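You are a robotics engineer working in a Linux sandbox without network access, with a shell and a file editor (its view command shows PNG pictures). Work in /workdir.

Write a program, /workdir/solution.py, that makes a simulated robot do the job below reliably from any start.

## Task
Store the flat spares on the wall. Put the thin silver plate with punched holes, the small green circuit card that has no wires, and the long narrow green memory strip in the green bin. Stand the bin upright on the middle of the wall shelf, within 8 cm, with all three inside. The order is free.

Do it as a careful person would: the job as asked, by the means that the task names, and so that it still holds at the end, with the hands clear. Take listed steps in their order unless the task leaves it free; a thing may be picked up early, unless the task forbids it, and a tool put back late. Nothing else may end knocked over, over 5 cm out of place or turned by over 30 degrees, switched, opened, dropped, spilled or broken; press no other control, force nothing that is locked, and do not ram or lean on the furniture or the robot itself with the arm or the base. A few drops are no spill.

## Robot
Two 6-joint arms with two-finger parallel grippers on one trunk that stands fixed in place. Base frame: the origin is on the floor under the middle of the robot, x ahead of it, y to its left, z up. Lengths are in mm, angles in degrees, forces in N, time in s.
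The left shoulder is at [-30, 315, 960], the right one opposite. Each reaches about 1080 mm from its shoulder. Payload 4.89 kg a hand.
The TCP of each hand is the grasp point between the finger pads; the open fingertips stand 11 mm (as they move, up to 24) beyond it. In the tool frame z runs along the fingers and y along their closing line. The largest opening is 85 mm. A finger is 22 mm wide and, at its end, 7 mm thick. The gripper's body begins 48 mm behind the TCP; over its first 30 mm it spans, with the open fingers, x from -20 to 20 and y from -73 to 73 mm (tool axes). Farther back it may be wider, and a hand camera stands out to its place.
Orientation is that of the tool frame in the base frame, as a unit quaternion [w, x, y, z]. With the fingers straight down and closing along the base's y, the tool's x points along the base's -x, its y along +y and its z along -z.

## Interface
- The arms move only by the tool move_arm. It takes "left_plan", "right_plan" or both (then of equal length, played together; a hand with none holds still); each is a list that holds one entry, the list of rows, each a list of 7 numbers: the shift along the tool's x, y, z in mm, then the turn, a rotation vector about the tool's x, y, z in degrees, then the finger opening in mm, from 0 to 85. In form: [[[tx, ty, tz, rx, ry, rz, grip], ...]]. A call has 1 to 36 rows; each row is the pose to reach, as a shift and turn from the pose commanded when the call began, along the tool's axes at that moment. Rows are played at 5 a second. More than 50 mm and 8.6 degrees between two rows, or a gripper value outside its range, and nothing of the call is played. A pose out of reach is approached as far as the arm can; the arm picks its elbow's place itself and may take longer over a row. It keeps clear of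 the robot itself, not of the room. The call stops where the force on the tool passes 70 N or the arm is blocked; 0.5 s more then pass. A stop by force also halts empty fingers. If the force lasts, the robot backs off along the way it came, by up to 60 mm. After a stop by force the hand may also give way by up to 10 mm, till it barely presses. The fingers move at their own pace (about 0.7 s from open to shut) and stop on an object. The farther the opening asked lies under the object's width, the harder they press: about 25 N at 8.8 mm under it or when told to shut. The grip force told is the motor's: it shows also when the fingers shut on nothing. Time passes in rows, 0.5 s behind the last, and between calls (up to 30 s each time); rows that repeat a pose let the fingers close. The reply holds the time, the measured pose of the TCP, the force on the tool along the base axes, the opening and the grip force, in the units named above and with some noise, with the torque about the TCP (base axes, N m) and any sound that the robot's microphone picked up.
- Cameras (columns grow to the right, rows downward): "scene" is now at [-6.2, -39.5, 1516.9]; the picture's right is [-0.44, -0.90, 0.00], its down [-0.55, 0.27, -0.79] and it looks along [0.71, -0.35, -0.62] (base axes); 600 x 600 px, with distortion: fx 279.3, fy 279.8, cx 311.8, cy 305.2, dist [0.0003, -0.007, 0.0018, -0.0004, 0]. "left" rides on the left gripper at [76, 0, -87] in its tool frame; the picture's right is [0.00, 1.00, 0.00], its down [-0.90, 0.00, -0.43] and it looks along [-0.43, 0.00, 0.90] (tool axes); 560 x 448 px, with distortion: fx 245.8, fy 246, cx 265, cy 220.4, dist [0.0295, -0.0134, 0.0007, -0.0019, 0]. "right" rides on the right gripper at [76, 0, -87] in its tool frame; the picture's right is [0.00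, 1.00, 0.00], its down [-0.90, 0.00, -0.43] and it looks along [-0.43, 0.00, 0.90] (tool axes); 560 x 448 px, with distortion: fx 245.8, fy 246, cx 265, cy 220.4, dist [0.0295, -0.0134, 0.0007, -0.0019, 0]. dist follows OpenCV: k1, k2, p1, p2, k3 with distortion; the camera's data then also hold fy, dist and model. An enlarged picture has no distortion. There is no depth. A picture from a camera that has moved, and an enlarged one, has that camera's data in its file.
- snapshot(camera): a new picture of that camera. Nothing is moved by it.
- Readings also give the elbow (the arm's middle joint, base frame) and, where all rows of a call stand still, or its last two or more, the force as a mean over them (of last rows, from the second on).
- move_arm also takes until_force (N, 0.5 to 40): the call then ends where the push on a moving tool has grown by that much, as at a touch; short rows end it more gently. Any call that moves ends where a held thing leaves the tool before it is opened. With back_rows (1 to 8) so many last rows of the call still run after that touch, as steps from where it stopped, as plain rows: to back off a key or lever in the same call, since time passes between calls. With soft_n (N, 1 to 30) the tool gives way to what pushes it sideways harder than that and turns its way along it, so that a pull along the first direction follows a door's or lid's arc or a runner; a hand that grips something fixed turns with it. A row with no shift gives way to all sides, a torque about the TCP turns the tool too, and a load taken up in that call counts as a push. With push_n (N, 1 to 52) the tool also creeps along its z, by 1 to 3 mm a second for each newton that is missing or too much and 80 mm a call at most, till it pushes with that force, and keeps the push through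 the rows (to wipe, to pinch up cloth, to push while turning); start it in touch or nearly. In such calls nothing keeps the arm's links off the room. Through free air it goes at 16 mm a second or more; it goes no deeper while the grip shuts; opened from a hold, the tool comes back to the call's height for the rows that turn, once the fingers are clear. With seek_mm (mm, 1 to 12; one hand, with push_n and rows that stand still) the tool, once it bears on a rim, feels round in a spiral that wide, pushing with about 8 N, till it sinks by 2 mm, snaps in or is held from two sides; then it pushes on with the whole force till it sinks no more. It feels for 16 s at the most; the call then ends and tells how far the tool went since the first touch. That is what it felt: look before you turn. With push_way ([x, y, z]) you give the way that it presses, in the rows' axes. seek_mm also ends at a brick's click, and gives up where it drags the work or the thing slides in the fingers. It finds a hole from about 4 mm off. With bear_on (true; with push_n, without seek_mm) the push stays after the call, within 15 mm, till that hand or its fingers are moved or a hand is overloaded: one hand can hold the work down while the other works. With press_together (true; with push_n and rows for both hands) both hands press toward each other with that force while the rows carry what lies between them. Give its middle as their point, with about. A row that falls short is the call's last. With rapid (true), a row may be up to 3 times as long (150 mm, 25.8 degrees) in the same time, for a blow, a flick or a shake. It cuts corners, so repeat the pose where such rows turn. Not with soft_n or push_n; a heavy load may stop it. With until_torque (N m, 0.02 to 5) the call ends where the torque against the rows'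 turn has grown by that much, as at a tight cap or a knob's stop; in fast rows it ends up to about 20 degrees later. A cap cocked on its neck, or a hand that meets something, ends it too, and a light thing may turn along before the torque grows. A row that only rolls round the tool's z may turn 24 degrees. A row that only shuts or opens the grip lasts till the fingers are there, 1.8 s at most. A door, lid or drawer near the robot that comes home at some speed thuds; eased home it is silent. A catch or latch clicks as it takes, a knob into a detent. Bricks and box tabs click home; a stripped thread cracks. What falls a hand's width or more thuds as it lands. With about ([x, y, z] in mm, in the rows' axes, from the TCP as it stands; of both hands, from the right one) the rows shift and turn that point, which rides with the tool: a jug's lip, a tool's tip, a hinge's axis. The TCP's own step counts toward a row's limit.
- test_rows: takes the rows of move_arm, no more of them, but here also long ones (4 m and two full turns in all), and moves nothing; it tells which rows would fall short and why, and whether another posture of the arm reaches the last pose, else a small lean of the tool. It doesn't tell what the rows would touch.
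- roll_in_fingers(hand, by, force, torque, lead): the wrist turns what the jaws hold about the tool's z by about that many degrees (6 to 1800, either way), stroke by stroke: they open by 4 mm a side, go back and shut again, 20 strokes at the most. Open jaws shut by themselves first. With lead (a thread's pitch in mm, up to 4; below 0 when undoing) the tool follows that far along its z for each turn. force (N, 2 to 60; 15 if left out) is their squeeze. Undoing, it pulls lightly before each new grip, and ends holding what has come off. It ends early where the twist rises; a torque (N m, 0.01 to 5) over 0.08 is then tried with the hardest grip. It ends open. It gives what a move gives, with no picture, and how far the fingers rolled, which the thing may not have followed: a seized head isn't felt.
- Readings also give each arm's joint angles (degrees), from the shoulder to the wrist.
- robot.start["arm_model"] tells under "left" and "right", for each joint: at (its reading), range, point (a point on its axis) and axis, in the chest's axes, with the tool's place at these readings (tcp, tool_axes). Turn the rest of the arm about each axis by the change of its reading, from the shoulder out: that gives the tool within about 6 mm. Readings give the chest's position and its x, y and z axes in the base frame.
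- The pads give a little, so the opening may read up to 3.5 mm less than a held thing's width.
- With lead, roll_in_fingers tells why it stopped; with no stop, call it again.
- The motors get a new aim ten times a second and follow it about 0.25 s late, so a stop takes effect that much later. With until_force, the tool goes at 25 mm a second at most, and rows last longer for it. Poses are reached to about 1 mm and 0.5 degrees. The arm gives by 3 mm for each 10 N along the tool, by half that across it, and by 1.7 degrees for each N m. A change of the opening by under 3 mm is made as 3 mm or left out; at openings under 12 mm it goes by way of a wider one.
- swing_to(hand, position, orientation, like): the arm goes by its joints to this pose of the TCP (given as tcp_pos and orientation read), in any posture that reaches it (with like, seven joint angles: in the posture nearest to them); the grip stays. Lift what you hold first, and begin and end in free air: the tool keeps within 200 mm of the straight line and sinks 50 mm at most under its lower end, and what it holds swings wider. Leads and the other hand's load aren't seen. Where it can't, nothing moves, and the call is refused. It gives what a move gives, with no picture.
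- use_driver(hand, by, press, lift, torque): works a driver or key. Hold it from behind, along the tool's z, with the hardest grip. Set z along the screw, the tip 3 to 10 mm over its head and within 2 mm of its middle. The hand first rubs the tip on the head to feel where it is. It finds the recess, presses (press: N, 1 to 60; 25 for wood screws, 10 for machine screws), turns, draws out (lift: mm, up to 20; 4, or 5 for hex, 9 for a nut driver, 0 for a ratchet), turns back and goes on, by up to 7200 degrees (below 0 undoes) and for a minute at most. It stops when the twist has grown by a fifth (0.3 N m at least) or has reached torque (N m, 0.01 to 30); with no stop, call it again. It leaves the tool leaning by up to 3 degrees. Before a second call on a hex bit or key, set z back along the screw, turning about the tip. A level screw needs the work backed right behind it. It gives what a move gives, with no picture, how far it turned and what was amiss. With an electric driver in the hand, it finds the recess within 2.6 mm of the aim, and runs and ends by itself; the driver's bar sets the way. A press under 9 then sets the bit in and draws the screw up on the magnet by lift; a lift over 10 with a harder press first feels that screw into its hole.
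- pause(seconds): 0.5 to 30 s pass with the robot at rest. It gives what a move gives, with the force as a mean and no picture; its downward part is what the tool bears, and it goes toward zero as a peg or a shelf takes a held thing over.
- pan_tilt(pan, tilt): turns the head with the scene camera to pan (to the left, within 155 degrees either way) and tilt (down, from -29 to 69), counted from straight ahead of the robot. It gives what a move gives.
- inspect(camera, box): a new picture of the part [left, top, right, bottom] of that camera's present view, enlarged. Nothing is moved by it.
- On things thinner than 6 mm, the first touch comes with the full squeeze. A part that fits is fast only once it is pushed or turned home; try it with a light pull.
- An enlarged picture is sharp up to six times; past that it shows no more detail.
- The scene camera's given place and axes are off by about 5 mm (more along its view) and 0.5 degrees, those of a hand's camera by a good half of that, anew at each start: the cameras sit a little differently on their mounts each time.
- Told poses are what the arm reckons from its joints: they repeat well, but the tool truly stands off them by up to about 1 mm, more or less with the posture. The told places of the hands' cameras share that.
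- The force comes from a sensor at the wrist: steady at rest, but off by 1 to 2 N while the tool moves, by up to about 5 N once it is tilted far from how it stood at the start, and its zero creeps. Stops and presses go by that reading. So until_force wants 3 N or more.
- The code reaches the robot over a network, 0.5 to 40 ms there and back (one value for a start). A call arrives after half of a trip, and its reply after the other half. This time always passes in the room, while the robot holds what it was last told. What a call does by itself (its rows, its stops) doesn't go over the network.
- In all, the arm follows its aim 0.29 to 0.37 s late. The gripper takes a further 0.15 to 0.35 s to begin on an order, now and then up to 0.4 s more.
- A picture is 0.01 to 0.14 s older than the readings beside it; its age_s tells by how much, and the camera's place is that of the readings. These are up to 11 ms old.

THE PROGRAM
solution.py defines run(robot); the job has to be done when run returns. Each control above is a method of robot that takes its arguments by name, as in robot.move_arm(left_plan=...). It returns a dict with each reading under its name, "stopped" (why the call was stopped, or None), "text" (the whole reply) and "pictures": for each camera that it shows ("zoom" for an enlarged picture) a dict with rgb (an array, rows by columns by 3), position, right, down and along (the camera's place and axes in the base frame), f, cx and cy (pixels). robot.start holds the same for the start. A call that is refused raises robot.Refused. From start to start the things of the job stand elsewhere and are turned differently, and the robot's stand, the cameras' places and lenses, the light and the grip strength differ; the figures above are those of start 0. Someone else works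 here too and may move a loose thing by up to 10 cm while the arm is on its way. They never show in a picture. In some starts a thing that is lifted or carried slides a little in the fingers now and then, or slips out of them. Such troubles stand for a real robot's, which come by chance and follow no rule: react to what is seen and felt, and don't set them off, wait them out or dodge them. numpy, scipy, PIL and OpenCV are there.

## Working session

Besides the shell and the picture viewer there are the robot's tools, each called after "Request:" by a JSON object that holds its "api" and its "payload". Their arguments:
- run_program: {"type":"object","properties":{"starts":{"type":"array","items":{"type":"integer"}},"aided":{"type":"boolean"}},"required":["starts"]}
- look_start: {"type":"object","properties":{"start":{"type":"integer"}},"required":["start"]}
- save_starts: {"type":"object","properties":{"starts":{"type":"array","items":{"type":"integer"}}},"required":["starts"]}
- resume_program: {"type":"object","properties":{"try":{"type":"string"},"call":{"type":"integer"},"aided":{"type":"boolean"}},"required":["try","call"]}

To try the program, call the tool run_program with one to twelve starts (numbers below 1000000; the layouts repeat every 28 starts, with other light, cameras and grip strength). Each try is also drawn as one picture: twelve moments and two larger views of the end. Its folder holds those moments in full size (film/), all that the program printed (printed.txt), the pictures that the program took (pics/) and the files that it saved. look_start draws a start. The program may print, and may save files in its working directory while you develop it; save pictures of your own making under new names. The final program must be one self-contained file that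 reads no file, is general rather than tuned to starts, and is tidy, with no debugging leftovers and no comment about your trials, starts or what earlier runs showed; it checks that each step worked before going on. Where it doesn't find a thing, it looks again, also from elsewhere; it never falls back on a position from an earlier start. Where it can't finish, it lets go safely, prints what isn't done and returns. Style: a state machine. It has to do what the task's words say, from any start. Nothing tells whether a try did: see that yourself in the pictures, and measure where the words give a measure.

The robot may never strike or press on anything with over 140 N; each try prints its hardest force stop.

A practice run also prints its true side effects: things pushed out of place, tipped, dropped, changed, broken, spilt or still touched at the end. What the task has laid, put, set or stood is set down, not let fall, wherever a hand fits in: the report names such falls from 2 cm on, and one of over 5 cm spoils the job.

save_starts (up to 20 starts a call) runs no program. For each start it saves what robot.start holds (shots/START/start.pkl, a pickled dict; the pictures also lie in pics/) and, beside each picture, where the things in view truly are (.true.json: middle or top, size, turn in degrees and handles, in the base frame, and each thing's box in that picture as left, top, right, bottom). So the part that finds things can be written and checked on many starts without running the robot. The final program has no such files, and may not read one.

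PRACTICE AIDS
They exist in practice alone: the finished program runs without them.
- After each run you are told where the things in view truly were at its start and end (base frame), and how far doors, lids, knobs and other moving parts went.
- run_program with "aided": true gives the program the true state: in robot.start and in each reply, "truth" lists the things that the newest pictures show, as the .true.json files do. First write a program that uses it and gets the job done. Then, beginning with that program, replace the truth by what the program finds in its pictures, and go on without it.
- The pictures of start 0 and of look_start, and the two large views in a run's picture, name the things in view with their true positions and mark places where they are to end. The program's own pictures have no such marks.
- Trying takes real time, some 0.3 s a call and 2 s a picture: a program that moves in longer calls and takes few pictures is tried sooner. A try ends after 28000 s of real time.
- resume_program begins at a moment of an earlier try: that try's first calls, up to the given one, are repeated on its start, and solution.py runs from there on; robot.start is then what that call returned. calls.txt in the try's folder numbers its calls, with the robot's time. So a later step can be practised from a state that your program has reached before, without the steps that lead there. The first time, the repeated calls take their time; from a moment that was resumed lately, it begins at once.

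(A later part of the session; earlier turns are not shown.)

```bash
cd /workdir && cat src/3_move.py
```

```text
# ------------------------------------------------------------------ moving

WIDE_OPEN = 85
PAD_HALF_WIDTH = 11
MOST_ROWS, ROW_TURN = 36, 8.0
TRAVEL_HEIGHT = 160  # of the TCP over the bench: the hand clears all that stands there


def tip_reach(opening):
    """How far the fingertips stand beyond the TCP: they swing forward on links as they shut."""
    return np.sqrt(57.5 ** 2 - (opening / 2 - 5.7) ** 2) - 33


def finger_blocks(opening):
    """Convex blocks, as corners in the tool frame, that hold the fingers and their links."""
    half, tip = opening / 2, tip_reach(opening)
    sections = ((PAD_HALF_WIDTH, half, half + 8, tip), (PAD_HALF_WIDTH, half, half + 16, tip - 35),
                (19, half, half + 32, tip - 46), (20, 0, 62 + opening / 10, -75))
    return [np.array([(x, side * y, z) for width, inner, outer, z in pair
                      for x in (-width, width) for y in (inner, outer)])
            for side in (-1, 1) for pair in zip(sections, sections[1:])]


@lru_cache(maxsize=None)
def hand_points(opening):
    """Points, in the tool frame, all over the fingers, the gripper's body, its camera and the wrist."""
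    points = [np.linspace(a, b, 6) for block in finger_blocks(opening) for a, b in product(block, block)]
    points += [[radius * heading(angle) + z * UP for angle in range(0, 360, 20)]
               for radius, levels in ((40, range(-80, -180, -15)), (60, range(-180, -320, -20))) for z in levels]
    points.append(list(product((58, 78, 98), (-18, 0, 18), (-80, -100, -120))))
    return np.unique(np.vstack(points).round(), axis=0)


@dataclass(frozen=True)
class Pose:
    """A pose of the TCP with a level closing line. The wrist leans toward the heading of yaw."""
    at: np.ndarray
    yaw: float
    lean: float

    @classmethod
    def corner_on(cls, point, yaw, lean, opening):
        """The pose that has the pads' low corners to either side of a point; if upright, those ahead."""
        corner = (PAD_HALF_WIDTH if lean < 0 else -PAD_HALF_WIDTH, 0, tip_reach(opening))
        return cls(point - cls(point, yaw, lean).axes @ corner, yaw, lean)

    @cached_property
    def axes(self):
        return turn("ZY", (self.yaw, self.lean)) * (-1, 1, -1)

    def to_base(self, points):
        return self.at + np.asarray(points) @ self.axes.T

    def is_like(self, other):
        return np.linalg.norm(self.at - other.at) < 4 and np.allclose(self.axes, other.axes, atol=0.1)

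    def shifted(self, shift):
        return replace(self, at=self.at + shift)

    def at_height(self, height):
        return self.shifted((height - self.at[2]) * UP)

    def drawn_back(self, distance):
        return self.shifted(-distance * self.axes[:, 2])

    def riding(self, source, target):
        """This pose after the hand has carried a level thing from one place to another."""
        swing = target.yaw - source.yaw
        return Pose(target.at + turn("z", swing) @ (self.at - source.at), self.yaw + swing, self.lean)


def between(start, end, step, pivot=None):
    """Poses from start to end, a row apart: straight, but bowed round an upright axis at pivot."""
    line = np.linspace(start.at, end.at, 100)
    if pivot is not None:
        spokes = (line - pivot) * (1, 1, 0)
        radii = np.linalg.norm(spokes, axis=1)
        line += spokes * np.maximum(min(radii[0], radii[-1], 450) / radii - 1, 0)[:, None]
    run = np.r_[0, np.cumsum(np.linalg.norm(np.diff(line, axis=0), axis=1))]
    count = max(run[-1] / step, np.hypot(end.yaw - start.yaw, end.lean - start.lean) / ROW_TURN, 1)
    return [Pose(np.array([np.interp(share * run[-1], run, column) for column in line.T]),
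                 start.yaw + share * (end.yaw - start.yaw), start.lean + share * (end.lean - start.lean))
            for share in np.linspace(0, 1, int(np.ceil(count)) + 1)[1:]]


class Kinematics:
    """Closed-form joint angles of one arm, elbow up and wrist outward."""

    def __init__(self, model, chest):
        base, shoulder, _, elbow, wrist1, wrist2, wrist3 = np.array(model["point"], float)
        across = np.array(model["axis"][1], float)
        self.base = base + chest
        self.upper_arm = np.linalg.norm(elbow - shoulder)
        self.forearm = np.linalg.norm(np.cross(wrist1 - elbow, across))
        self.side_step = (wrist3 - base) @ across
        self.wrist = np.linalg.norm(wrist3 - wrist2)
        self.hand = np.linalg.norm(np.array(model["tcp"]) - wrist3)

    def slack(self, pose):
        """How many degrees the tightest joint has left at this pose; under 0 if it is out of reach."""
        x, y, z = pose.axes.T
        wrist = pose.at - self.hand * z - self.base
        radius = np.linalg.norm(wrist[:2])
        if radius < 1.5 * abs(self.side_step):
            return -90.0
        swing = bearing(wrist) - np.degrees(np.arcsin(self.side_step / radius))
        across = heading(swing + 90)
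        link = np.cross(z, across) / np.linalg.norm(np.cross(z, across))
        out, up = (wrist - self.wrist * link) @ heading(swing), (wrist - self.wrist * link)[2]
        bend = (out ** 2 + up ** 2 - self.upper_arm ** 2 - self.forearm ** 2) / (2 * self.upper_arm * self.forearm)
        elbow = np.degrees(np.arccos(np.clip(bend, -1, 1)))
        roll = np.degrees(np.arctan2(x @ across, y @ across))
        return float(min(elbow - 20, 156 - elbow, 168 - abs(roll), 120 - abs(swing)))

    def route(self, start, end, step=40):
        """Poses that take the tool from start to end, turning it the way that the wrist allows."""
        shortest = wrap(end.yaw - start.yaw)
        for swing in (shortest, shortest - 360 * np.sign(shortest)):
            poses = between(start, replace(end, yaw=start.yaw + swing), step, self.base)
            if min(map(self.slack, poses)) > min(-2, self.slack(start) - 1):
                return poses
        return None


class Blocked(Exception):
    """A move through what should have been free air didn't get to its end."""


class Arm:
    """One arm and its hand: moves, readings and pictures."""

    def __init__(self, robot, side):
        self.robot, self.side, self.reading = robot, side, robot.start
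        self.kinematics = Kinematics(robot.start["arm_model"][side], np.array(robot.start["chest position"]))
        self.opening = WIDE_OPEN
        outward = 60 if side == "left" else -60
        self.rest = Pose(self.kinematics.base + 320 * heading(outward) + 400 * UP, outward, 0)

    def read(self, name):
        return np.array(self.reading[f"{self.side}_{name}"], float)

    @property
    def axes(self):
        return Rotation.from_quat(np.roll(self.read("orientation"), -1)).as_matrix()

    @property
    def pose(self):
        x, y, z = self.axes.T
        return Pose(self.read("tcp_pos"), bearing(y) - 90, float(np.degrees(np.arctan2(x[2], -z[2]))))

    def holds(self, width=None):
        """Whether the fingers press on something; if a width is given, on something about that wide."""
        least, most = (max(width - 3.5, 1), width + 4) if width else (1, WIDE_OPEN)
        return self.read("finger_force") > 3 and least < self.read("gripper_width") < most

    def rows(self, poses):
        at, axes = self.read("tcp_pos"), self.axes
        return [[*((pose.at - at) @ axes).tolist(),
                 *Rotation.from_matrix(axes.T @ pose.axes).as_rotvec(degrees=True).tolist(),
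                 float(self.opening)] for pose in poses]

    def play(self, rows, **options):
        """Play rows; True if nothing stopped them."""
        self.reading = self.robot.move_arm(**{f"{self.side}_plan": [rows]}, **options)
        return not self.reading["stopped"]

    def follow(self, poses, **options):
        """Go through the poses, settling at the end of each call; True if nothing stopped the tool."""
        for first in range(0, len(poses), MOST_ROWS - 1):
            rows = self.rows(poses[first:first + MOST_ROWS - 1])
            if not self.play(rows + rows[-1:], **options):
                return False
        return True

    def line_to(self, target, step, start=None):
        start = start or self.pose
        return between(start, replace(target, yaw=start.yaw + wrap(target.yaw - start.yaw)), step)

    def is_at(self, target):
        return np.linalg.norm(self.pose.at - target.at) < 6

    def move(self, target, step=25, **options):
        """Go straight to the target; True if the tool got there."""
        return self.follow(self.line_to(target, step), **options) and self.is_at(target)

    def pass_through(self, targets, step):
        """Go straight from each target to the next, without a halt."""
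        poses = [self.pose]
        for target in targets:
            poses += self.line_to(target, step, poses[-1])
        self.follow(poses[1:])

    def travel(self, target, step=40):
        """Swing to the target; True if the tool got there."""
        poses = self.kinematics.route(self.pose, target, step)
        return poses is not None and self.follow(poses) and self.is_at(target)

    def can_visit(self, targets):
        """Whether the arm gets through these poses in turn without meeting the robot itself."""
        path, most = [self.pose], MOST_ROWS // len(targets)
        for target in targets:
            leg = self.kinematics.route(path[-1], target)
            if leg is None:
                return False
            path += leg[::-int(np.ceil(len(leg) / most))][::-1]
        return "fall short" not in self.robot.test_rows(**{f"{self.side}_plan": [self.rows(path[1:])]})["text"]

    def lower_to_touch(self, expected, leeway, force=4):
        """Sink till something bears the tool, creeping within leeway of where that is expected.

        Gives how far above the expected pose the tool was stopped, or None if it wasn't.
        """
        poses = self.line_to(expected.at_height(min(expected.at[2] + leeway, self.pose.at[2])), 20)
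        poses += between(poses[-1], poses[-1].at_height(expected.at[2] - leeway), 1.5)
        return None if self.follow(poses, until_force=force) else self.pose.at[2] - expected.at[2]

    def set_fingers(self, opening, press_down=None):
        """Open or shut the fingers in place, if asked while pressing them down with that force."""
        rows, options = [], {}
        if press_down:
            rows = [[0.0] * 6 + [float(self.opening)]] * 3
            options = dict(push_n=press_down, push_way=(-UP @ self.axes).tolist())
        self.opening = opening
        self.play(rows + [[0.0] * 6 + [float(opening)]] * 3, **options)

    def press_along(self, target, force):
        """Press down with that force, and go straight to the target while keeping it up."""
        self.follow([self.pose] * 5 + self.line_to(target, 6), push_n=force, push_way=(-UP @ self.axes).tolist())

    def set_down(self, pose, leeway, overhang=0.0):
        """Lower the held thing till it rests within leeway of that pose; True if it does.

        One that juts out by overhang may have swung down. If it comes to stand on that end,
        it is laid over about it.
        """
        for _ in range(5):
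            early = self.lower_to_touch(pose, leeway, force=4 if overhang else 7)
            if early is None or not self.holds() or early > leeway + overhang + 5:
                return False
            if early < leeway + 5:
                return True
            ahead = min(overhang - np.sqrt(max(overhang ** 2 - early ** 2, 0)), 70)
            standing = pose.shifted(early * UP)
            self.move(standing.shifted(10 * UP))
            self.move(standing.shifted(10 * UP + ahead * heading(pose.yaw)), until_force=4)
            self.press_along(standing.shifted(10 * UP), 8)
        return False

    def look(self, bench_spot=None):
        return self.view_of(self.robot.snapshot(camera=self.side)["pictures"][self.side], bench_spot)

    def view_of(self, picture, bench_spot=None):
        """A picture of this hand's camera, with the hand itself left out."""
        view = View(picture, bench_spot)
        palm = np.array(list(product((-40, 40), (-40, 40), (-68, -85))))
        for block in finger_blocks(self.read("gripper_width")) + [palm]:
            view.hide(self.read("tcp_pos") + block @ self.axes.T)
        view.visible = cv2.erode(view.visible, np.ones((15, 15)))
        return view
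```

```bash
cd /workdir && cat src/4_plan.py
```

```text
# ------------------------------------------------------------------ planning

LOOK_LEAN = 25      # has the hand's camera look straight down
FINGER_PLAY = 13    # opening beyond a part's width as the fingers go down beside it
RELEASE_PLAY = 6    # the same, as they let go of it in the bin
SKIM = 3            # of a part over the bench as it is drawn along
EDGE_INSET = 22     # of a part's middle from the bench's edge, as it juts over it
SAFE_INSET = 100    # the same, as it is lifted high
EDGE_GAP = 6        # between that edge and the fingers,
EDGE_DEPTH = 13     # which reach that far below the part
LAY_DIP = 6         # a part held off its middle is tipped that much, to bring its free end down
WALL_OPENING = 32   # as the fingers go over the bin's wall
SHELF_HOP = 35      # of the carried bin over the shelf
SPOT_IN_BIN = {PLATE: 0, STRIP: -8, CARD: 35}


def box_gap(points, place, length, width, height):
    """The least distance of the points from a box that stands at place; under 0 inside it."""
    beyond = abs(place.to_local(points) - height / 2 * UP) - np.array([length, width, height]) / 2
    return float(np.min(np.linalg.norm(np.maximum(beyond, 0), axis=1) + np.minimum(beyond.max(axis=1), 0)))


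def gap_inside_bin(points, place):
    """The least distance from the bin's walls of points that reach into it."""
    u, v, z = place.to_local(points).T
    to_wall = np.minimum(BIN_LENGTH / 2 - abs(u), BIN_WIDTH / 2 - abs(v)) - BIN_WALL
    return float(np.min(np.maximum(to_wall, z - BIN_HEIGHT)))


def glide(stations):
    """Places along the way through the stations, the first among them."""
    return stations[:1] + [Place(a.at + share * (b.at - a.at), a.yaw + share * (b.yaw - a.yaw))
                           for a, b in zip(stations, stations[1:]) for share in (0.25, 0.5, 0.75, 1)]


@dataclass(frozen=True)
class Way:
    """A way to do a step: its cost, the arm, the poses that it must reach, and the step's plan."""
    cost: float
    arm: Arm
    poses: list
    plan: object


@dataclass(frozen=True)
class Hold:
    """How a hand takes hold of a part that lies at place, and the places that it takes it through."""
    place: Place
    pose: Pose
    opening: float
    stations: tuple = ()

    def pose_at(self, place):
        return self.pose.riding(self.place, place)

    @property
    def end(self):
        return self.pose_at(self.stations[-1])

    def overhang(self, part):
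        """How far the part's free end is from the fingers."""
        return np.linalg.norm((self.place.at - self.pose.at)[:2]) + part.length / 2


@dataclass(frozen=True)
class BinCarry:
    """The poses by which one hand takes the bin by an end wall and stands it on the shelf."""
    grip: Pose
    lifted: Pose
    stand: Pose

    @property
    def approach(self):
        return self.grip.drawn_back(40).shifted(45 * UP)

    @property
    def over_shelf(self):
        return self.stand.shifted(SHELF_HOP * UP)

    @property
    def poses(self):
        return [self.approach, self.grip, self.lifted, self.over_shelf, self.stand, self.stand.drawn_back(100)]


class World:
    """What has been seen and felt so far."""

    def __init__(self):
        self.bench_height = USUAL_BENCH_HEIGHT
        self.bench_doubt = 30
        self.bench = BenchMap()
        self.edge = None
        self.edge_spots = ()  # where along the edge a hand's camera has seen it
        self.bin = None
        self.shelf = None
        self.lying = {}       # part: its place on the bench
        self.stored = set()   # the parts seen in the bin
        self.misses = []      # poses from which the fingers got no hold
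        self.shelved = False

    def on_bench(self, point):
        return np.r_[point[:2], self.bench_height]

    def level(self, place):
        return Place(self.on_bench(place.at), place.yaw)

    def hover(self, pose):
        return pose.at_height(self.bench_height + TRAVEL_HEIGHT)

    def aloft(self, pose, overhang):
        """The pose raised till a held part clears the bin's rim even if it swings down."""
        return pose.at_height(self.bench_height + BIN_HEIGHT + overhang + 35)

    @property
    def bin_is_up(self):
        return self.bin.at[2] > self.shelf.at[2] - BIN_HEIGHT

    def shelf_gap(self, points):
        """The least distance of the points from the shelf, its brackets and the room below them."""
        return box_gap(points + 300 * UP, self.shelf, SHELF_LENGTH + 20, SHELF_DEPTH + 20, 300)

    def gap(self, points, but=None):
        """The least distance of the points from the shelf, the bin and the loose parts."""
        gaps = [self.shelf_gap(points), box_gap(points, self.level(self.bin), BIN_LENGTH, BIN_WIDTH, BIN_HEIGHT)]
        gaps += [box_gap(points, self.level(place), part.length, part.width, part.height)
                 for part, place in self.lying.items() if part != but]
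        return min(gaps)

    def clutter(self, points):
        """The share of the points that lies neither over bare bench nor beyond its edge."""
        return float(np.mean(~self.bench.is_bare(points) & (self.edge.to_local(points)[:, 1] > 15)))


class Planner:
    """Lists the ways to do each step."""

    def __init__(self, world, arms):
        self.world, self.arms = world, arms

    @staticmethod
    def ways(arms, poses, plan, cost=0.0):
        """A way for each arm that reaches the poses. Tight joints, turning and waking an arm add cost."""
        for arm in arms if cost < np.inf else ():
            slack = min(map(arm.kinematics.slack, poses))
            if slack > 0:
                turning = abs(wrap(poses[0].yaw - arm.pose.yaw)) / 60
                yield Way(cost + max(0, 6 - slack) + turning + 4 * arm.is_at(arm.rest), arm, poses, plan)

    def crowding(self, pose, opening, part):
        """A cost for how tight it is round a hand that is down on the bench; infinite if it won't fit."""
        if any(pose.is_like(miss) for miss in self.world.misses):
            return np.inf
        points = pose.to_base(hand_points(opening))
        gap = self.world.gap(points, but=part)
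        low = points[points[:, 2] < self.world.bench_height + BIN_HEIGHT]
        return np.inf if gap < 5 else max(0, 15 - gap) + 8 * self.world.clutter(low)

    def lookouts(self, spot, height):
        """Poses that have a hand's camera look straight down at a spot."""
        for yaw in range(0, 360, 30):
            pose = Pose(self.world.on_bench(spot) + height * UP + 32 * heading(yaw), yaw, LOOK_LEAN)
            if self.world.shelf_gap(pose.to_base(hand_points(WIDE_OPEN))) > 60:
                yield from self.ways(self.arms, [pose], pose, abs(wrap(yaw - self.world.shelf.yaw - 90)) / 40)

    def handle_grips(self, part, place):
        """(cost, pose) with the pads beside the block that stands up from the part."""
        along, width = part.handle
        for about, lean in product((0, 180), (10, 0, 20, 30, -10, -20)):
            reach = (PAD_HALF_WIDTH - abs(lean) / 5) * (-1 if lean < 0 else 1)
            corner = place.to_base((along, 0, 2.5)) + reach * heading(place.yaw + about)
            yield abs(lean - 5) / 4, Pose.corner_on(corner, place.yaw + about, lean, width)

    def edge_grips(self, part, place):
        """(cost, pose) with the pads reaching below the part where it juts over the bench's edge."""
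        edge = self.world.edge
        skew = wrap(place.yaw - edge.yaw - 90, 180)
        yaw, slant = edge.yaw + 90 + skew, np.radians(abs(skew))
        for gap, lean in product((EDGE_GAP, EDGE_GAP + 6), (0, 10, 20)):
            back = (edge.to_local(place.at)[1] + gap) / np.cos(slant) + (part.width / 2 + 15) * np.tan(slant)
            if abs(skew) < 15 and back < min(part.length / 2 - 2 * PAD_HALF_WIDTH, EDGE_INSET + 22):
                back += EDGE_DEPTH * np.tan(np.radians(lean))
                corner = place.at - back * heading(yaw) - EDGE_DEPTH * UP
                yield (gap + lean) / 4, Pose.corner_on(corner, yaw, lean, part.width)

    def part_grips(self, part, place):
        """Holds deep enough to carry the part by; they take it in from the edge as it leaves the bench."""
        edge, opening = self.world.edge, part.width + FINGER_PLAY
        inward = max(0, SAFE_INSET - edge.to_local(place.at)[1]) * heading(edge.yaw + 90)
        stations = Place(place.at + 25 * UP, place.yaw), Place(place.at + inward + 45 * UP, place.yaw)
        for cost, pose in self.handle_grips(part, place) if part.handle else self.edge_grips(part, place):
            hold = Hold(place, pose, opening, stations)
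            cost += max(self.crowding(pose, opening, part), self.crowding(hold.end, part.held_width, part))
            poses = [self.world.hover(pose), pose, hold.end, self.world.aloft(hold.end, hold.overhang(part))]
            for way in self.ways(self.arms, poses, hold, cost):
                if any(self.part_lays(way.arm, part, hold)):
                    yield way

    def part_lays(self, arm, part, hold):
        """Poses that have the held part, or the fingers below it, on the bin's floor."""
        place = self.world.level(self.world.bin)
        room = int((BIN_LENGTH - part.length) / 2 - BIN_WALL - 10)
        height, dip = (BIN_WALL, 0) if part.handle else (BIN_WALL + EDGE_DEPTH, LAY_DIP)
        for about, spot in product((0, 180), range(-room, room + 1, 5)):
            lay = hold.pose_at(Place(place.to_base((spot, 0, height)), place.yaw + about))
            lay = replace(lay, lean=lay.lean + dip)
            gap = gap_inside_bin(lay.to_base(hand_points(part.held_width + RELEASE_PLAY) * (1, 0, 1)), place)
            if gap > 4:
                cost = abs(spot - SPOT_IN_BIN[part]) / 10 + max(0, 12 - gap)
                yield from self.ways([arm], [self.world.aloft(lay, hold.overhang(part)), lay], lay, cost)

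    def is_clear(self, part, path):
        """Whether the part can be drawn along the bench through these places."""
        body = footprint(part.length, part.width, 12) + UP
        swept = np.vstack([place.to_base(body) for place in path[1:]])
        fresh = swept[np.any(abs(path[0].to_local(swept))[:, :2] > np.array([part.length, part.width]) / 2 + 12, axis=1)]
        return (self.world.gap(swept, but=part) > min(4, self.world.gap(path[0].to_base(body), but=part) - 1)
                and (len(fresh) < 20 or self.world.clutter(fresh) < 0.3))

    def part_shifts(self, part, place):
        """Pinches on the part's long edges that draw it along the bench till it juts over the edge."""
        if part.handle:
            return
        edge, opening = self.world.edge, part.width + FINGER_PLAY
        swing = wrap(edge.yaw + 90 - place.yaw, 180)
        pinches = []
        for about, lean, along in product((0, 180), (25, 15, 35, -15, -25), (0, -20, 20, -40, 40)):
            pose = Pose.corner_on(place.to_base((along, 0, 0)), place.yaw + about, lean, opening)
            cost = self.crowding(pose, opening, part) + abs(lean - 22) / 8 + abs(along) / 4
            pinches += self.ways(self.arms, [self.world.hover(pose), pose], pose, cost)
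        goals = [Place(self.world.on_bench(edge.to_base((spot, EDGE_INSET, 0))), place.yaw + angle)
                 for spot in self.world.edge_spots[::6] for angle in (swing, swing - np.copysign(180, swing))]

        def length(goal):
            return np.linalg.norm(goal.at - place.at) / 40 + abs(goal.yaw - place.yaw) / 30

        for goal in sorted(goals, key=length) if pinches else ():
            for middle in (Place(goal.at, place.yaw), Place((place.at + goal.at) / 2, goal.yaw)):
                path = glide([place, middle, goal])
                for pinch in sorted(pinches, key=lambda way: way.cost)[:25] if self.is_clear(part, path) else ():
                    hold = Hold(place, pinch.plan, opening, (middle, goal))
                    poses = [hold.pose_at(station) for station in path]
                    poses = [pinch.poses[0], *poses, self.world.hover(poses[-1])]
                    if all(pinch.arm.kinematics.slack(pose) > 1 for pose in reversed(poses)):
                        tight = max(self.crowding(pose, opening, part) for pose in poses[2:-1])
                        grip = tight < np.inf and min(self.part_grips(part, goal), key=lambda way: way.cost, default=None)
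                        if grip:
                            yield Way(pinch.cost + length(goal) + tight + grip.cost, pinch.arm, poses, hold)
                        if tight < np.inf:
                            break

    def part_slides(self, part, place):
        """Presses with shut fingertips that slide the part to where the fingers can get round it."""
        takes = self.part_grips if part.handle else self.part_shifts
        for distance, way in product((35, 60, 90, 130), range(0, 360, 30)):
            goal = Place(place.at + distance * heading(way), place.yaw)
            if (self.world.edge.to_local(goal.at)[1] < 40 or not self.is_clear(part, glide([place, goal]))
                    or not any(takes(part, goal))):
                continue
            presses = []
            for yaw, lean in product(range(0, 360, 30), (10, 25, 45, -25)):
                hold = Hold(place, Pose.corner_on(place.at + 2 * UP, place.yaw + yaw, lean, 0), 0, (goal,))
                poses = [self.world.hover(hold.pose), hold.pose, hold.end]
                tight = max(self.crowding(pose, 0, part) for pose in poses[1:])
                presses += self.ways(self.arms, poses, hold, tight + distance / 30 + abs(lean - 10) / 20)
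            yield from sorted(presses, key=lambda way: way.cost)[:3]

    def shelf_lookouts(self):
        """Poses that have a hand's camera look at the shelf from in front and above."""
        shelf = self.world.shelf
        for away, height in product((320, 380), (210, 150)):
            pose = Pose(shelf.to_base((0, -away, height)), shelf.yaw + 90, -40)
            yield from self.ways(self.arms, [pose], pose, (away - height) / 30)

    def bin_carries(self):
        """Ways to carry the bin. The hand leans along the gripped wall: that reaches the shelf."""
        world, shelf = self.world, self.world.shelf
        source = world.bin if world.bin_is_up else world.level(world.bin)
        along, away, _ = shelf.to_local(source.at)
        rises = [away] if world.bin_is_up else [min(away, -260), -260]
        leans = [sign * lean for sign in (-1, 1) for lean in range(25, 60, 5)]
        for end, side, lean, about, rise in product((-1, 1), (-90, 90), leans, (0, 180), rises):
            sine, cosine = np.sin(np.radians(lean)), np.cos(np.radians(lean))
            depth = 48 * cosine - 20 * abs(sine) - 5  # keeps the gripper's body off the rim
            wall = source.to_base((end * (BIN_LENGTH - BIN_WALL) / 2, 0, BIN_HEIGHT - depth))
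            grip = Pose(wall + 6 * sine * heading(source.yaw + side), source.yaw + side, lean)
            carry = BinCarry(grip, grip.riding(source, Place(shelf.to_base((along, rise, SHELF_HOP)), source.yaw)),
                             grip.riding(source, Place(shelf.to_base((0, -8, 0)), shelf.yaw + about)))
            yield from self.ways(self.arms, carry.poses, carry, abs(abs(lean) - 35) / 5 + abs(rise - away) / 70)
```

```bash
cd /workdir && cat src/5_job.py
```

```text
# ------------------------------------------------------------------ the state machine

class State(Enum):
    SURVEY = auto()
    FIND_BIN = auto()
    CHOOSE_PART = auto()
    FIND_PART = auto()
    MEASURE_EDGE = auto()
    APPROACH_PART = auto()
    SLIDE_PART = auto()
    SHIFT_PART = auto()
    GRIP_PART = auto()
    CARRY_PART = auto()
    LAY_PART = auto()
    CHECK_PART = auto()
    MEASURE_SHELF = auto()
    CHECK_CONTENTS = auto()
    APPROACH_BIN = auto()
    GRIP_BIN = auto()
    CARRY_BIN = auto()
    STAND_BIN = auto()
    CHECK_BIN = auto()
    RECOVER = auto()
    FINISH = auto()


MOST_VISITS = 20  # of one state for one thing
MOST_RECOVERIES = 6


class Job:
    """Each state is the method of its name: it does one step, checks it and gives the next state."""

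    def __init__(self, robot):
        self.robot = robot
        self.world = World()
        self.arms = [Arm(robot, "left"), Arm(robot, "right")]
        self.planner = Planner(self.world, self.arms)
        self.arm = self.arms[1]   # the one at work
        self.part = None          # the part being stored
        self.hold = None          # how it is taken,
        self.lay = None           # and laid down
        self.carry = None         # how the bin is carried
        self.way_back = None      # for the thing in the hand: poses over and at a place for it, its overhang
        self.mistaken = []        # places where a closer look didn't show the part
        self.put_off = Counter()  # how often each part has been left for later
        self.bin_fell = False

    def run(self):
        state, visits = State.SURVEY, Counter()
        while state:
            visits[state, self.part] += 1
            if visits[state, self.part] > (MOST_RECOVERIES if state == State.RECOVER else MOST_VISITS):
                state = State.FINISH
            try:
                state = getattr(self, state.name.lower())()
            except (Blocked, self.robot.Refused) as trouble:
                print(f"{state.name}: {trouble}")
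                state = None if state == State.FINISH else State.RECOVER
        self.report()

    def report(self):
        undone = [f"the {part.name} wasn't seen in the bin" for part in PARTS if part not in self.world.stored]
        if not self.world.shelved:
            undone.append("the bin doesn't stand on the middle of the shelf")
        print("Not done: " + "; ".join(undone) if undone else "Done: all three spares are in the bin on the shelf.")

    # ---- shared steps: moving

    def rise(self, arm):
        hover = self.world.hover(arm.pose)
        if arm.pose.at[2] < hover.at[2] - 20 and not (arm.move(hover) or arm.move(hover)):
            raise Blocked(f"the {arm.side} hand can't rise")

    def go(self, arm, pose, opening=WIDE_OPEN):
        """Take an empty hand up and over to a pose."""
        self.rise(arm)
        arm.opening = opening
        if not arm.travel(pose):
            raise Blocked(f"the {arm.side} hand didn't get through")

    def park(self, but=None):
        for arm in self.arms:
            if arm is not but and not arm.is_at(arm.rest):
                self.go(arm, arm.rest)

    def pick(self, ways, batch=200):
        """The plan of a cheap way that the robot can go, or None. Its arm is put to work."""
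        for _ in range(5):
            for way in sorted(islice(ways, batch), key=lambda way: way.cost)[:10]:
                self.park(but=way.arm)
                if way.arm.can_visit(way.poses):
                    self.arm = way.arm
                    return way.plan
        return None

    def put_back(self):
        """Set whatever the hand holds down where it came from, and let go of it."""
        arm = self.arm
        if not arm.holds():
            return
        above, down, overhang = self.way_back
        if np.linalg.norm(arm.pose.at - down.at) > 10:
            arm.move(arm.pose.at_height(above.at[2]))
            arm.travel(above, step=25)
        if not arm.set_down(arm.pose.at_height(down.at[2]), 20, overhang) and arm.holds():
            raise Blocked(f"the {arm.side} hand can't set down what it holds")
        arm.set_fingers(min(arm.read("gripper_width") + FINGER_PLAY, WIDE_OPEN))
        arm.move(arm.pose.shifted(60 * UP))

    # ---- shared steps: looking

    def look_down_at(self, spot, height):
        pose = self.pick(self.planner.lookouts(spot, height))
        if pose is None:
            return None
        self.go(self.arm, pose)
        return self.arm.look(self.world.on_bench(spot))

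    def look_with_head(self, pan, tilt, bench_spot=None):
        self.park()
        self.robot.pan_tilt(pan=float(np.clip(pan, -150, 150)), tilt=float(tilt))
        return View(self.robot.snapshot(camera="scene")["pictures"]["scene"], bench_spot)

    def views_of_bench(self, first_spot):
        """Ever more (view, spot) of the bench: round a spot, then all along its front, then from the head."""
        row = [self.world.edge.to_base((along, 190, 0)) for along in (0, 280, -280, -560)]
        row.sort(key=lambda spot: np.linalg.norm(spot - first_spot))
        for spot in [first_spot] + row:
            view = self.look_down_at(spot, 280)
            if view:
                yield view, spot
        for spot in row[:2]:
            yield self.look_with_head(bearing(spot), 50, spot), spot

    def note_bin(self, view):
        """Update the bin's place on the bench from a view; True if the view shows it."""
        known = self.world.bin
        place = known and fit_bin([view], self.world.level(known))
        if not place or place.score < BIN_MATCH:
            place = find_bin(view, self.world.bench_height)
        if not place or place.score < BIN_MATCH:
            return False
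        self.world.bin = replace(place, yaw=known.yaw + wrap(place.yaw - known.yaw, 180)) if known else place
        return True

    def note_bench(self, view):
        """Update the bench's map from a view, and leave the bin and the floor out of the view."""
        world = self.world
        outline = fit_bin([view], world.level(world.bin))
        view.hide((outline if outline.score > BIN_MATCH else world.level(world.bin)).to_base(bin_corners(5)))
        if world.edge:
            view.hide_beyond(world.level(world.edge))
        world.bench.update(view, world.bench_height)

    # ---- states: getting to know the room

    def survey(self):
        world, start = self.world, self.robot.start
        views = [arm.view_of(start["pictures"][arm.side]) if arm.reading is start else arm.look() for arm in self.arms]
        showing = [view for view in views + [View(start["pictures"]["scene"])] if self.note_bin(view)]
        if showing:
            world.bin = fit_bin(showing, world.bin, (1, 1, 1, 0.5, 0, 0))
            world.bench_height = world.bin.at[2]
        for sweep, tilt in product((0, -35, 35, -70, 70), (30, 10)):
            view = self.look_with_head(start["head pan, tilt"][0] + sweep, tilt)
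            world.shelf = find_shelf(view, world.bench_height) or world.shelf
            if world.shelf:
                halfway = world.shelf.to_base(world.shelf.to_local(np.zeros(3)) * (0, 0.6, 0))
                world.edge, world.edge_spots = find_edge(view, Place(world.on_bench(halfway), world.shelf.yaw), 300)
            if world.edge:
                break
        else:
            print("The wall shelf and the bench under it are nowhere to be seen.")
            return State.FINISH
        if not showing:
            return State.FIND_BIN
        for view in views:
            self.note_bench(view)
        for part in PARTS:
            place = max((PartMatcher(view, part).find(world.bin.at, 600) for view in views), key=lambda fit: fit.score)
            if place.score > PART_MATCH:
                world.lying[part] = place
        return State.CHOOSE_PART

    def find_bin(self):
        world = self.world
        if any(self.note_bin(view) for view, _ in self.views_of_bench(world.edge.to_base((0, 250, 0)))):
            return State.CHOOSE_PART
        print("The green bin is nowhere to be seen standing on the bench.")
        return State.FINISH

    def choose_part(self):
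        world = self.world
        waiting = [part for part in PARTS if part not in world.stored and self.put_off[part] < 2]

        def hemmed_in(part):
            place = part in world.lying and world.level(world.lying[part])
            return place and not (any(self.planner.part_grips(part, place)) or any(self.planner.part_shifts(part, place)))

        self.part = min(waiting, key=lambda part: (self.put_off[part], hemmed_in(part)), default=None)
        world.misses, self.mistaken = [], []
        if self.part is None:
            return State.MEASURE_SHELF
        return State.MEASURE_EDGE if self.part in world.lying else State.FIND_PART

    def leave_for_later(self, why):
        print(f"The {self.part.name} {why}.")
        self.put_off[self.part] += 1
        return State.CHOOSE_PART

    # ---- states: a part goes into the bin

    def find_part(self):
        world, part = self.world, self.part
        for view, spot in self.views_of_bench(world.lying.pop(part, world.bin).at):
            self.note_bin(view)
            self.note_bench(view)
            for wrong in self.mistaken[1:]:
                view.hide(world.level(wrong).to_base(footprint(part.length, part.width, part.length)))
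            place = PartMatcher(view, part).find(world.on_bench(spot), 330)
            if place.score > PART_MATCH:
                world.lying[part] = place
                return State.MEASURE_EDGE
        return self.leave_for_later("is nowhere to be seen")

    def measure_edge(self):
        world = self.world
        if self.part.handle:
            return State.APPROACH_PART
        along = world.edge.to_local(world.lying[self.part].at)[0]
        for share, beyond in ((0.6, 60), (0.3, 60), (0, 30)):
            view = self.look_down_at(world.edge.to_base((share * along, -beyond, 0)), 250)
            edge, spots = find_edge(view, world.level(world.edge), 50) if view else (None, ())
            if len(spots):
                world.edge, world.edge_spots = edge, spots
                return State.APPROACH_PART
        return self.leave_for_later("can't be gripped, as the bench's edge isn't to be seen")

    def plan_hold(self):
        """Plan how to take hold of the part as it lies; gives the state that does it, or None."""
        part, place = self.part, self.world.level(self.world.lying[self.part])
        steps = [(State.GRIP_PART, self.planner.part_grips), (State.SHIFT_PART, self.planner.part_shifts),
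                 (State.SLIDE_PART, self.planner.part_slides)]
        for state, ways in steps:
            self.hold = self.pick(ways(part, place), batch=12)
            if self.hold:
                return state
        return None

    def approach_part(self):
        world, part = self.world, self.part
        expected = world.level(world.lying[part])
        if self.plan_hold():
            self.go(self.arm, world.hover(self.hold.pose))
            view = self.arm.look(expected.at)
        else:
            view = self.look_down_at(expected.at, 200)
        if view:
            if world.edge.to_local(view.position)[1] < -30 and world.bench_doubt < 12:
                world.edge = find_edge(view, world.level(world.edge), 10)[0] or world.edge
            self.note_bench(view)
        place = view and PartMatcher(view, part).identify(expected.at, 130)
        if not place:
            self.mistaken.append(expected)
            return State.FIND_PART
        world.lying[part] = place
        if world.bench_doubt > 12:
            world.bench_height, world.bench_doubt = place.at[2], 12
        state = self.plan_hold()
        if state is None:
            return self.leave_for_later("lies where no hand gets at it")
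        in_sight = np.linalg.norm(self.arm.pose.at - world.hover(self.hold.pose).at) < 60
        return state if in_sight else State.APPROACH_PART

    def reach_down(self):
        """Lower the fingers till they touch; gives how far above the planned pose, or None."""
        arm, hold = self.arm, self.hold
        self.go(arm, self.world.hover(hold.pose), hold.opening)
        return arm.lower_to_touch(hold.pose, self.world.bench_doubt + 8)

    def hold_missed(self):
        self.world.misses.append(self.hold.pose)
        self.arm.set_fingers(self.hold.opening)
        self.rise(self.arm)
        return State.APPROACH_PART

    def part_in_hand(self):
        pose, hold = self.arm.pose, self.hold
        middle = pose.to_base((hold.place.at - hold.pose.at) @ hold.pose.axes)
        return Place(middle, hold.place.yaw + pose.yaw - hold.pose.yaw)

    def part_drawn_along(self):
        """Expect the part where the hand has taken it, and go and look."""
        self.world.lying[self.part] = self.part_in_hand()
        self.rise(self.arm)
        return State.APPROACH_PART

    def slide_part(self):
        arm, hold = self.arm, self.hold
        early = self.reach_down()
        if early is None or early > self.part.height + self.world.bench_doubt:
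            return self.hold_missed()
        arm.press_along(hold.end.at_height(arm.pose.at[2]), 8)
        self.world.misses.append(hold.pose)  # counts only if the part has stayed where it was
        return self.part_drawn_along()

    def shift_part(self):
        world, arm, part, hold = self.world, self.arm, self.part, self.hold
        early = self.reach_down()
        if early is None or early > world.bench_doubt + 5:
            return self.hold_missed()
        arm.set_fingers(part.width - part.squeeze, press_down=4)
        if not arm.holds(part.width):
            return self.hold_missed()
        world.bench_height, world.bench_doubt = world.bench_height + early, 4
        level = arm.pose.at[2]
        self.way_back = arm.pose, arm.pose, 0
        poses = [hold.pose_at(place).at_height(level + SKIM) for place in glide([hold.place, *hold.stations])]
        arm.pass_through(poses + [hold.end.at_height(level + 2)], step=15)
        arm.set_fingers(hold.opening)
        return self.part_drawn_along()

    def grip_part(self):
        world, arm, part, hold = self.world, self.arm, self.part, self.hold
        if part.handle:
            early = self.reach_down()
            tips = Pose.corner_on(world.on_bench(hold.place.at), 0, hold.pose.lean, hold.opening)
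            error = arm.pose.at[2] - tips.at[2]
            down = early is not None and abs(error) < world.bench_doubt + 2 and arm.move(hold.pose.shifted(error * UP))
        else:
            self.go(arm, world.hover(hold.pose), hold.opening)
            down = arm.move(hold.pose, step=20, until_force=4)
        if down:
            overhang = hold.overhang(part)
            self.way_back = world.aloft(hold.end, overhang), hold.end.at_height(hold.pose.at[2]), overhang
            arm.set_fingers(part.held_width - part.squeeze)
        return State.CARRY_PART if down and arm.holds(part.held_width) else self.hold_missed()

    def part_lost(self):
        """The part has left the fingers: it is to be looked for in the bin, then under the hand."""
        print(f"The {self.part.name} slipped out of the fingers.")
        self.world.lying[self.part] = self.part_in_hand()
        return State.CHECK_PART

    def carry_part(self):
        world, arm, part = self.world, self.arm, self.part
        above, _, overhang = self.way_back
        arm.pass_through([*map(self.hold.pose_at, self.hold.stations), above], step=20)
        for _ in range(4):
            if not arm.holds():
                return self.part_lost()
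            lay, expected = self.pick(self.planner.part_lays(arm, part, self.hold)), world.level(world.bin)
            if lay is None:
                raise Blocked("the bin is out of this hand's reach")
            if arm.pose.at[2] > above.at[2] - 10 and arm.travel(world.aloft(lay, overhang)):
                view = arm.look(expected.at)
                view.hide(self.part_in_hand().to_base(footprint(part.length + 20, part.width + 12, part.length)))
                if self.note_bin(view) and world.bin.near(expected, 20, 8):
                    self.lay = lay.riding(expected, world.bin)
                    return State.LAY_PART
        raise Blocked("the bin isn't under the hand")

    def lay_part(self):
        world, arm, part = self.world, self.arm, self.part
        pile = sum(other.height for other in world.stored)
        arm.move(self.lay.at_height(arm.pose.at[2]))
        rests = arm.holds() and arm.set_down(self.lay.shifted(pile / 2 * UP), 8 + pile / 2, self.hold.overhang(part))
        if not arm.holds():
            return self.part_lost()
        if not rests:
            raise Blocked(f"the {part.name} didn't come down on the bin's floor")
        arm.move(arm.pose.shifted(UP))
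        arm.set_fingers(part.held_width + RELEASE_PLAY)
        self.rise(arm)
        world.lying[part] = world.bin
        return State.CHECK_PART

    def check_part(self):
        world, part = self.world, self.part
        view = self.look_down_at(world.bin.at, 200)
        if not (view and self.note_bin(view)):
            return State.FIND_BIN
        if find_in_bin(view, part, world.bin).score < MARKS_MATCH:
            return State.FIND_PART
        world.stored.add(part)
        del world.lying[part]
        return State.CHOOSE_PART

    # ---- states: the bin goes onto the shelf

    def measure_shelf(self):
        rough = self.world.shelf
        for way in sorted(self.planner.shelf_lookouts(), key=lambda way: way.cost):
            if self.pick(iter([way])):
                self.go(self.arm, way.plan)
                shelf = find_shelf(self.arm.look(), self.world.bench_height)
                if shelf and shelf.near(rough, 80, 8):
                    self.world.shelf = shelf
                    break
        return State.CHECK_CONTENTS

    def check_contents(self):
        """See that the bin is there and that no part has got out of it. After a fall, look all round."""
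        world = self.world
        for view, spot in islice(self.views_of_bench(world.bin.at), 4 if self.bin_fell else 1):
            if not self.note_bin(view) and spot is world.bin.at:
                return State.FIND_BIN
            covered = [part for part in world.stored if find_in_bin(view, part, world.bin).score < MARKS_MATCH]
            self.note_bench(view)
            for part in covered:
                place = PartMatcher(view, part).identify(world.on_bench(spot), 300)
                if place:
                    world.stored.remove(part)
                    world.lying[part] = place
                    return State.CHOOSE_PART
        self.bin_fell = False
        return State.APPROACH_BIN

    def approach_bin(self):
        world = self.world
        self.carry = self.pick(self.planner.bin_carries())
        if self.carry is None:
            print("No grip on the bin reaches the shelf.")
            return State.FINISH
        self.go(self.arm, self.carry.approach, WALL_OPENING)
        place = fit_bin([self.arm.look(world.bin.at)], world.bin)
        if place.score > 0.5 and place.near(world.bin, 18, 8):
            return State.GRIP_BIN
        return State.CHECK_BIN if world.bin_is_up else State.CHECK_CONTENTS

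    def grip_bin(self):
        arm, carry = self.arm, self.carry
        if arm.move(carry.grip, until_force=4):
            self.way_back = carry.grip.at_height(carry.lifted.at[2]), carry.grip, 0
            arm.set_fingers(0)
            if arm.holds(BIN_WALL):
                return State.CARRY_BIN
            arm.set_fingers(WALL_OPENING)
        arm.move(carry.approach)
        return State.CHECK_BIN if self.world.bin_is_up else State.CHECK_CONTENTS

    def bin_lost(self):
        print("The bin slipped out of the fingers.")
        self.bin_fell = True
        self.arm.set_fingers(WALL_OPENING)
        self.arm.move(self.arm.pose.drawn_back(80))
        return State.CHECK_BIN

    def carry_bin(self):
        arm, carry = self.arm, self.carry
        short = carry.over_shelf.shifted(-30 * heading(self.world.shelf.yaw + 90))
        there = (arm.move(carry.lifted, step=30) and arm.travel(short, step=30)
                 and arm.move(carry.over_shelf, until_force=6))
        if not arm.holds():
            return self.bin_lost()
        if not there:
            raise Blocked("the bin didn't get over the shelf")
        return State.STAND_BIN

    def stand_bin(self):
        arm = self.arm
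        rests = arm.set_down(self.carry.stand, 25)
        if not arm.holds():
            return self.bin_lost()
        if not rests:
            raise Blocked("the bin didn't come down on the shelf")
        arm.set_fingers(WALL_OPENING)
        arm.move(arm.pose.drawn_back(100), step=15)
        return State.CHECK_BIN

    def check_bin(self):
        world, shelf = self.world, self.world.shelf
        view = self.look_with_head(bearing(shelf.at), 20, shelf.at)
        fits = [fit_bin([view], Place(shelf.to_base((along, 0, 0)), shelf.yaw)) for along in (0, -120, 120)]
        place = max(fits, key=lambda fit: fit.score)
        if place.score < BIN_MATCH:
            return State.FIND_BIN
        world.bin = place
        world.shelved = place.near(shelf, 60, 90)
        return State.FINISH if world.shelved else State.APPROACH_BIN

    # ---- states: trouble and the end

    def recover(self):
        self.put_back()
        self.rise(self.arm)
        if self.world.edge is None:
            return State.SURVEY
        return State.CHECK_BIN if self.carry else State.FIND_BIN

    def finish(self):
        self.put_back()
        self.park()
        return None


def run(robot):
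    Job(robot).run()
```

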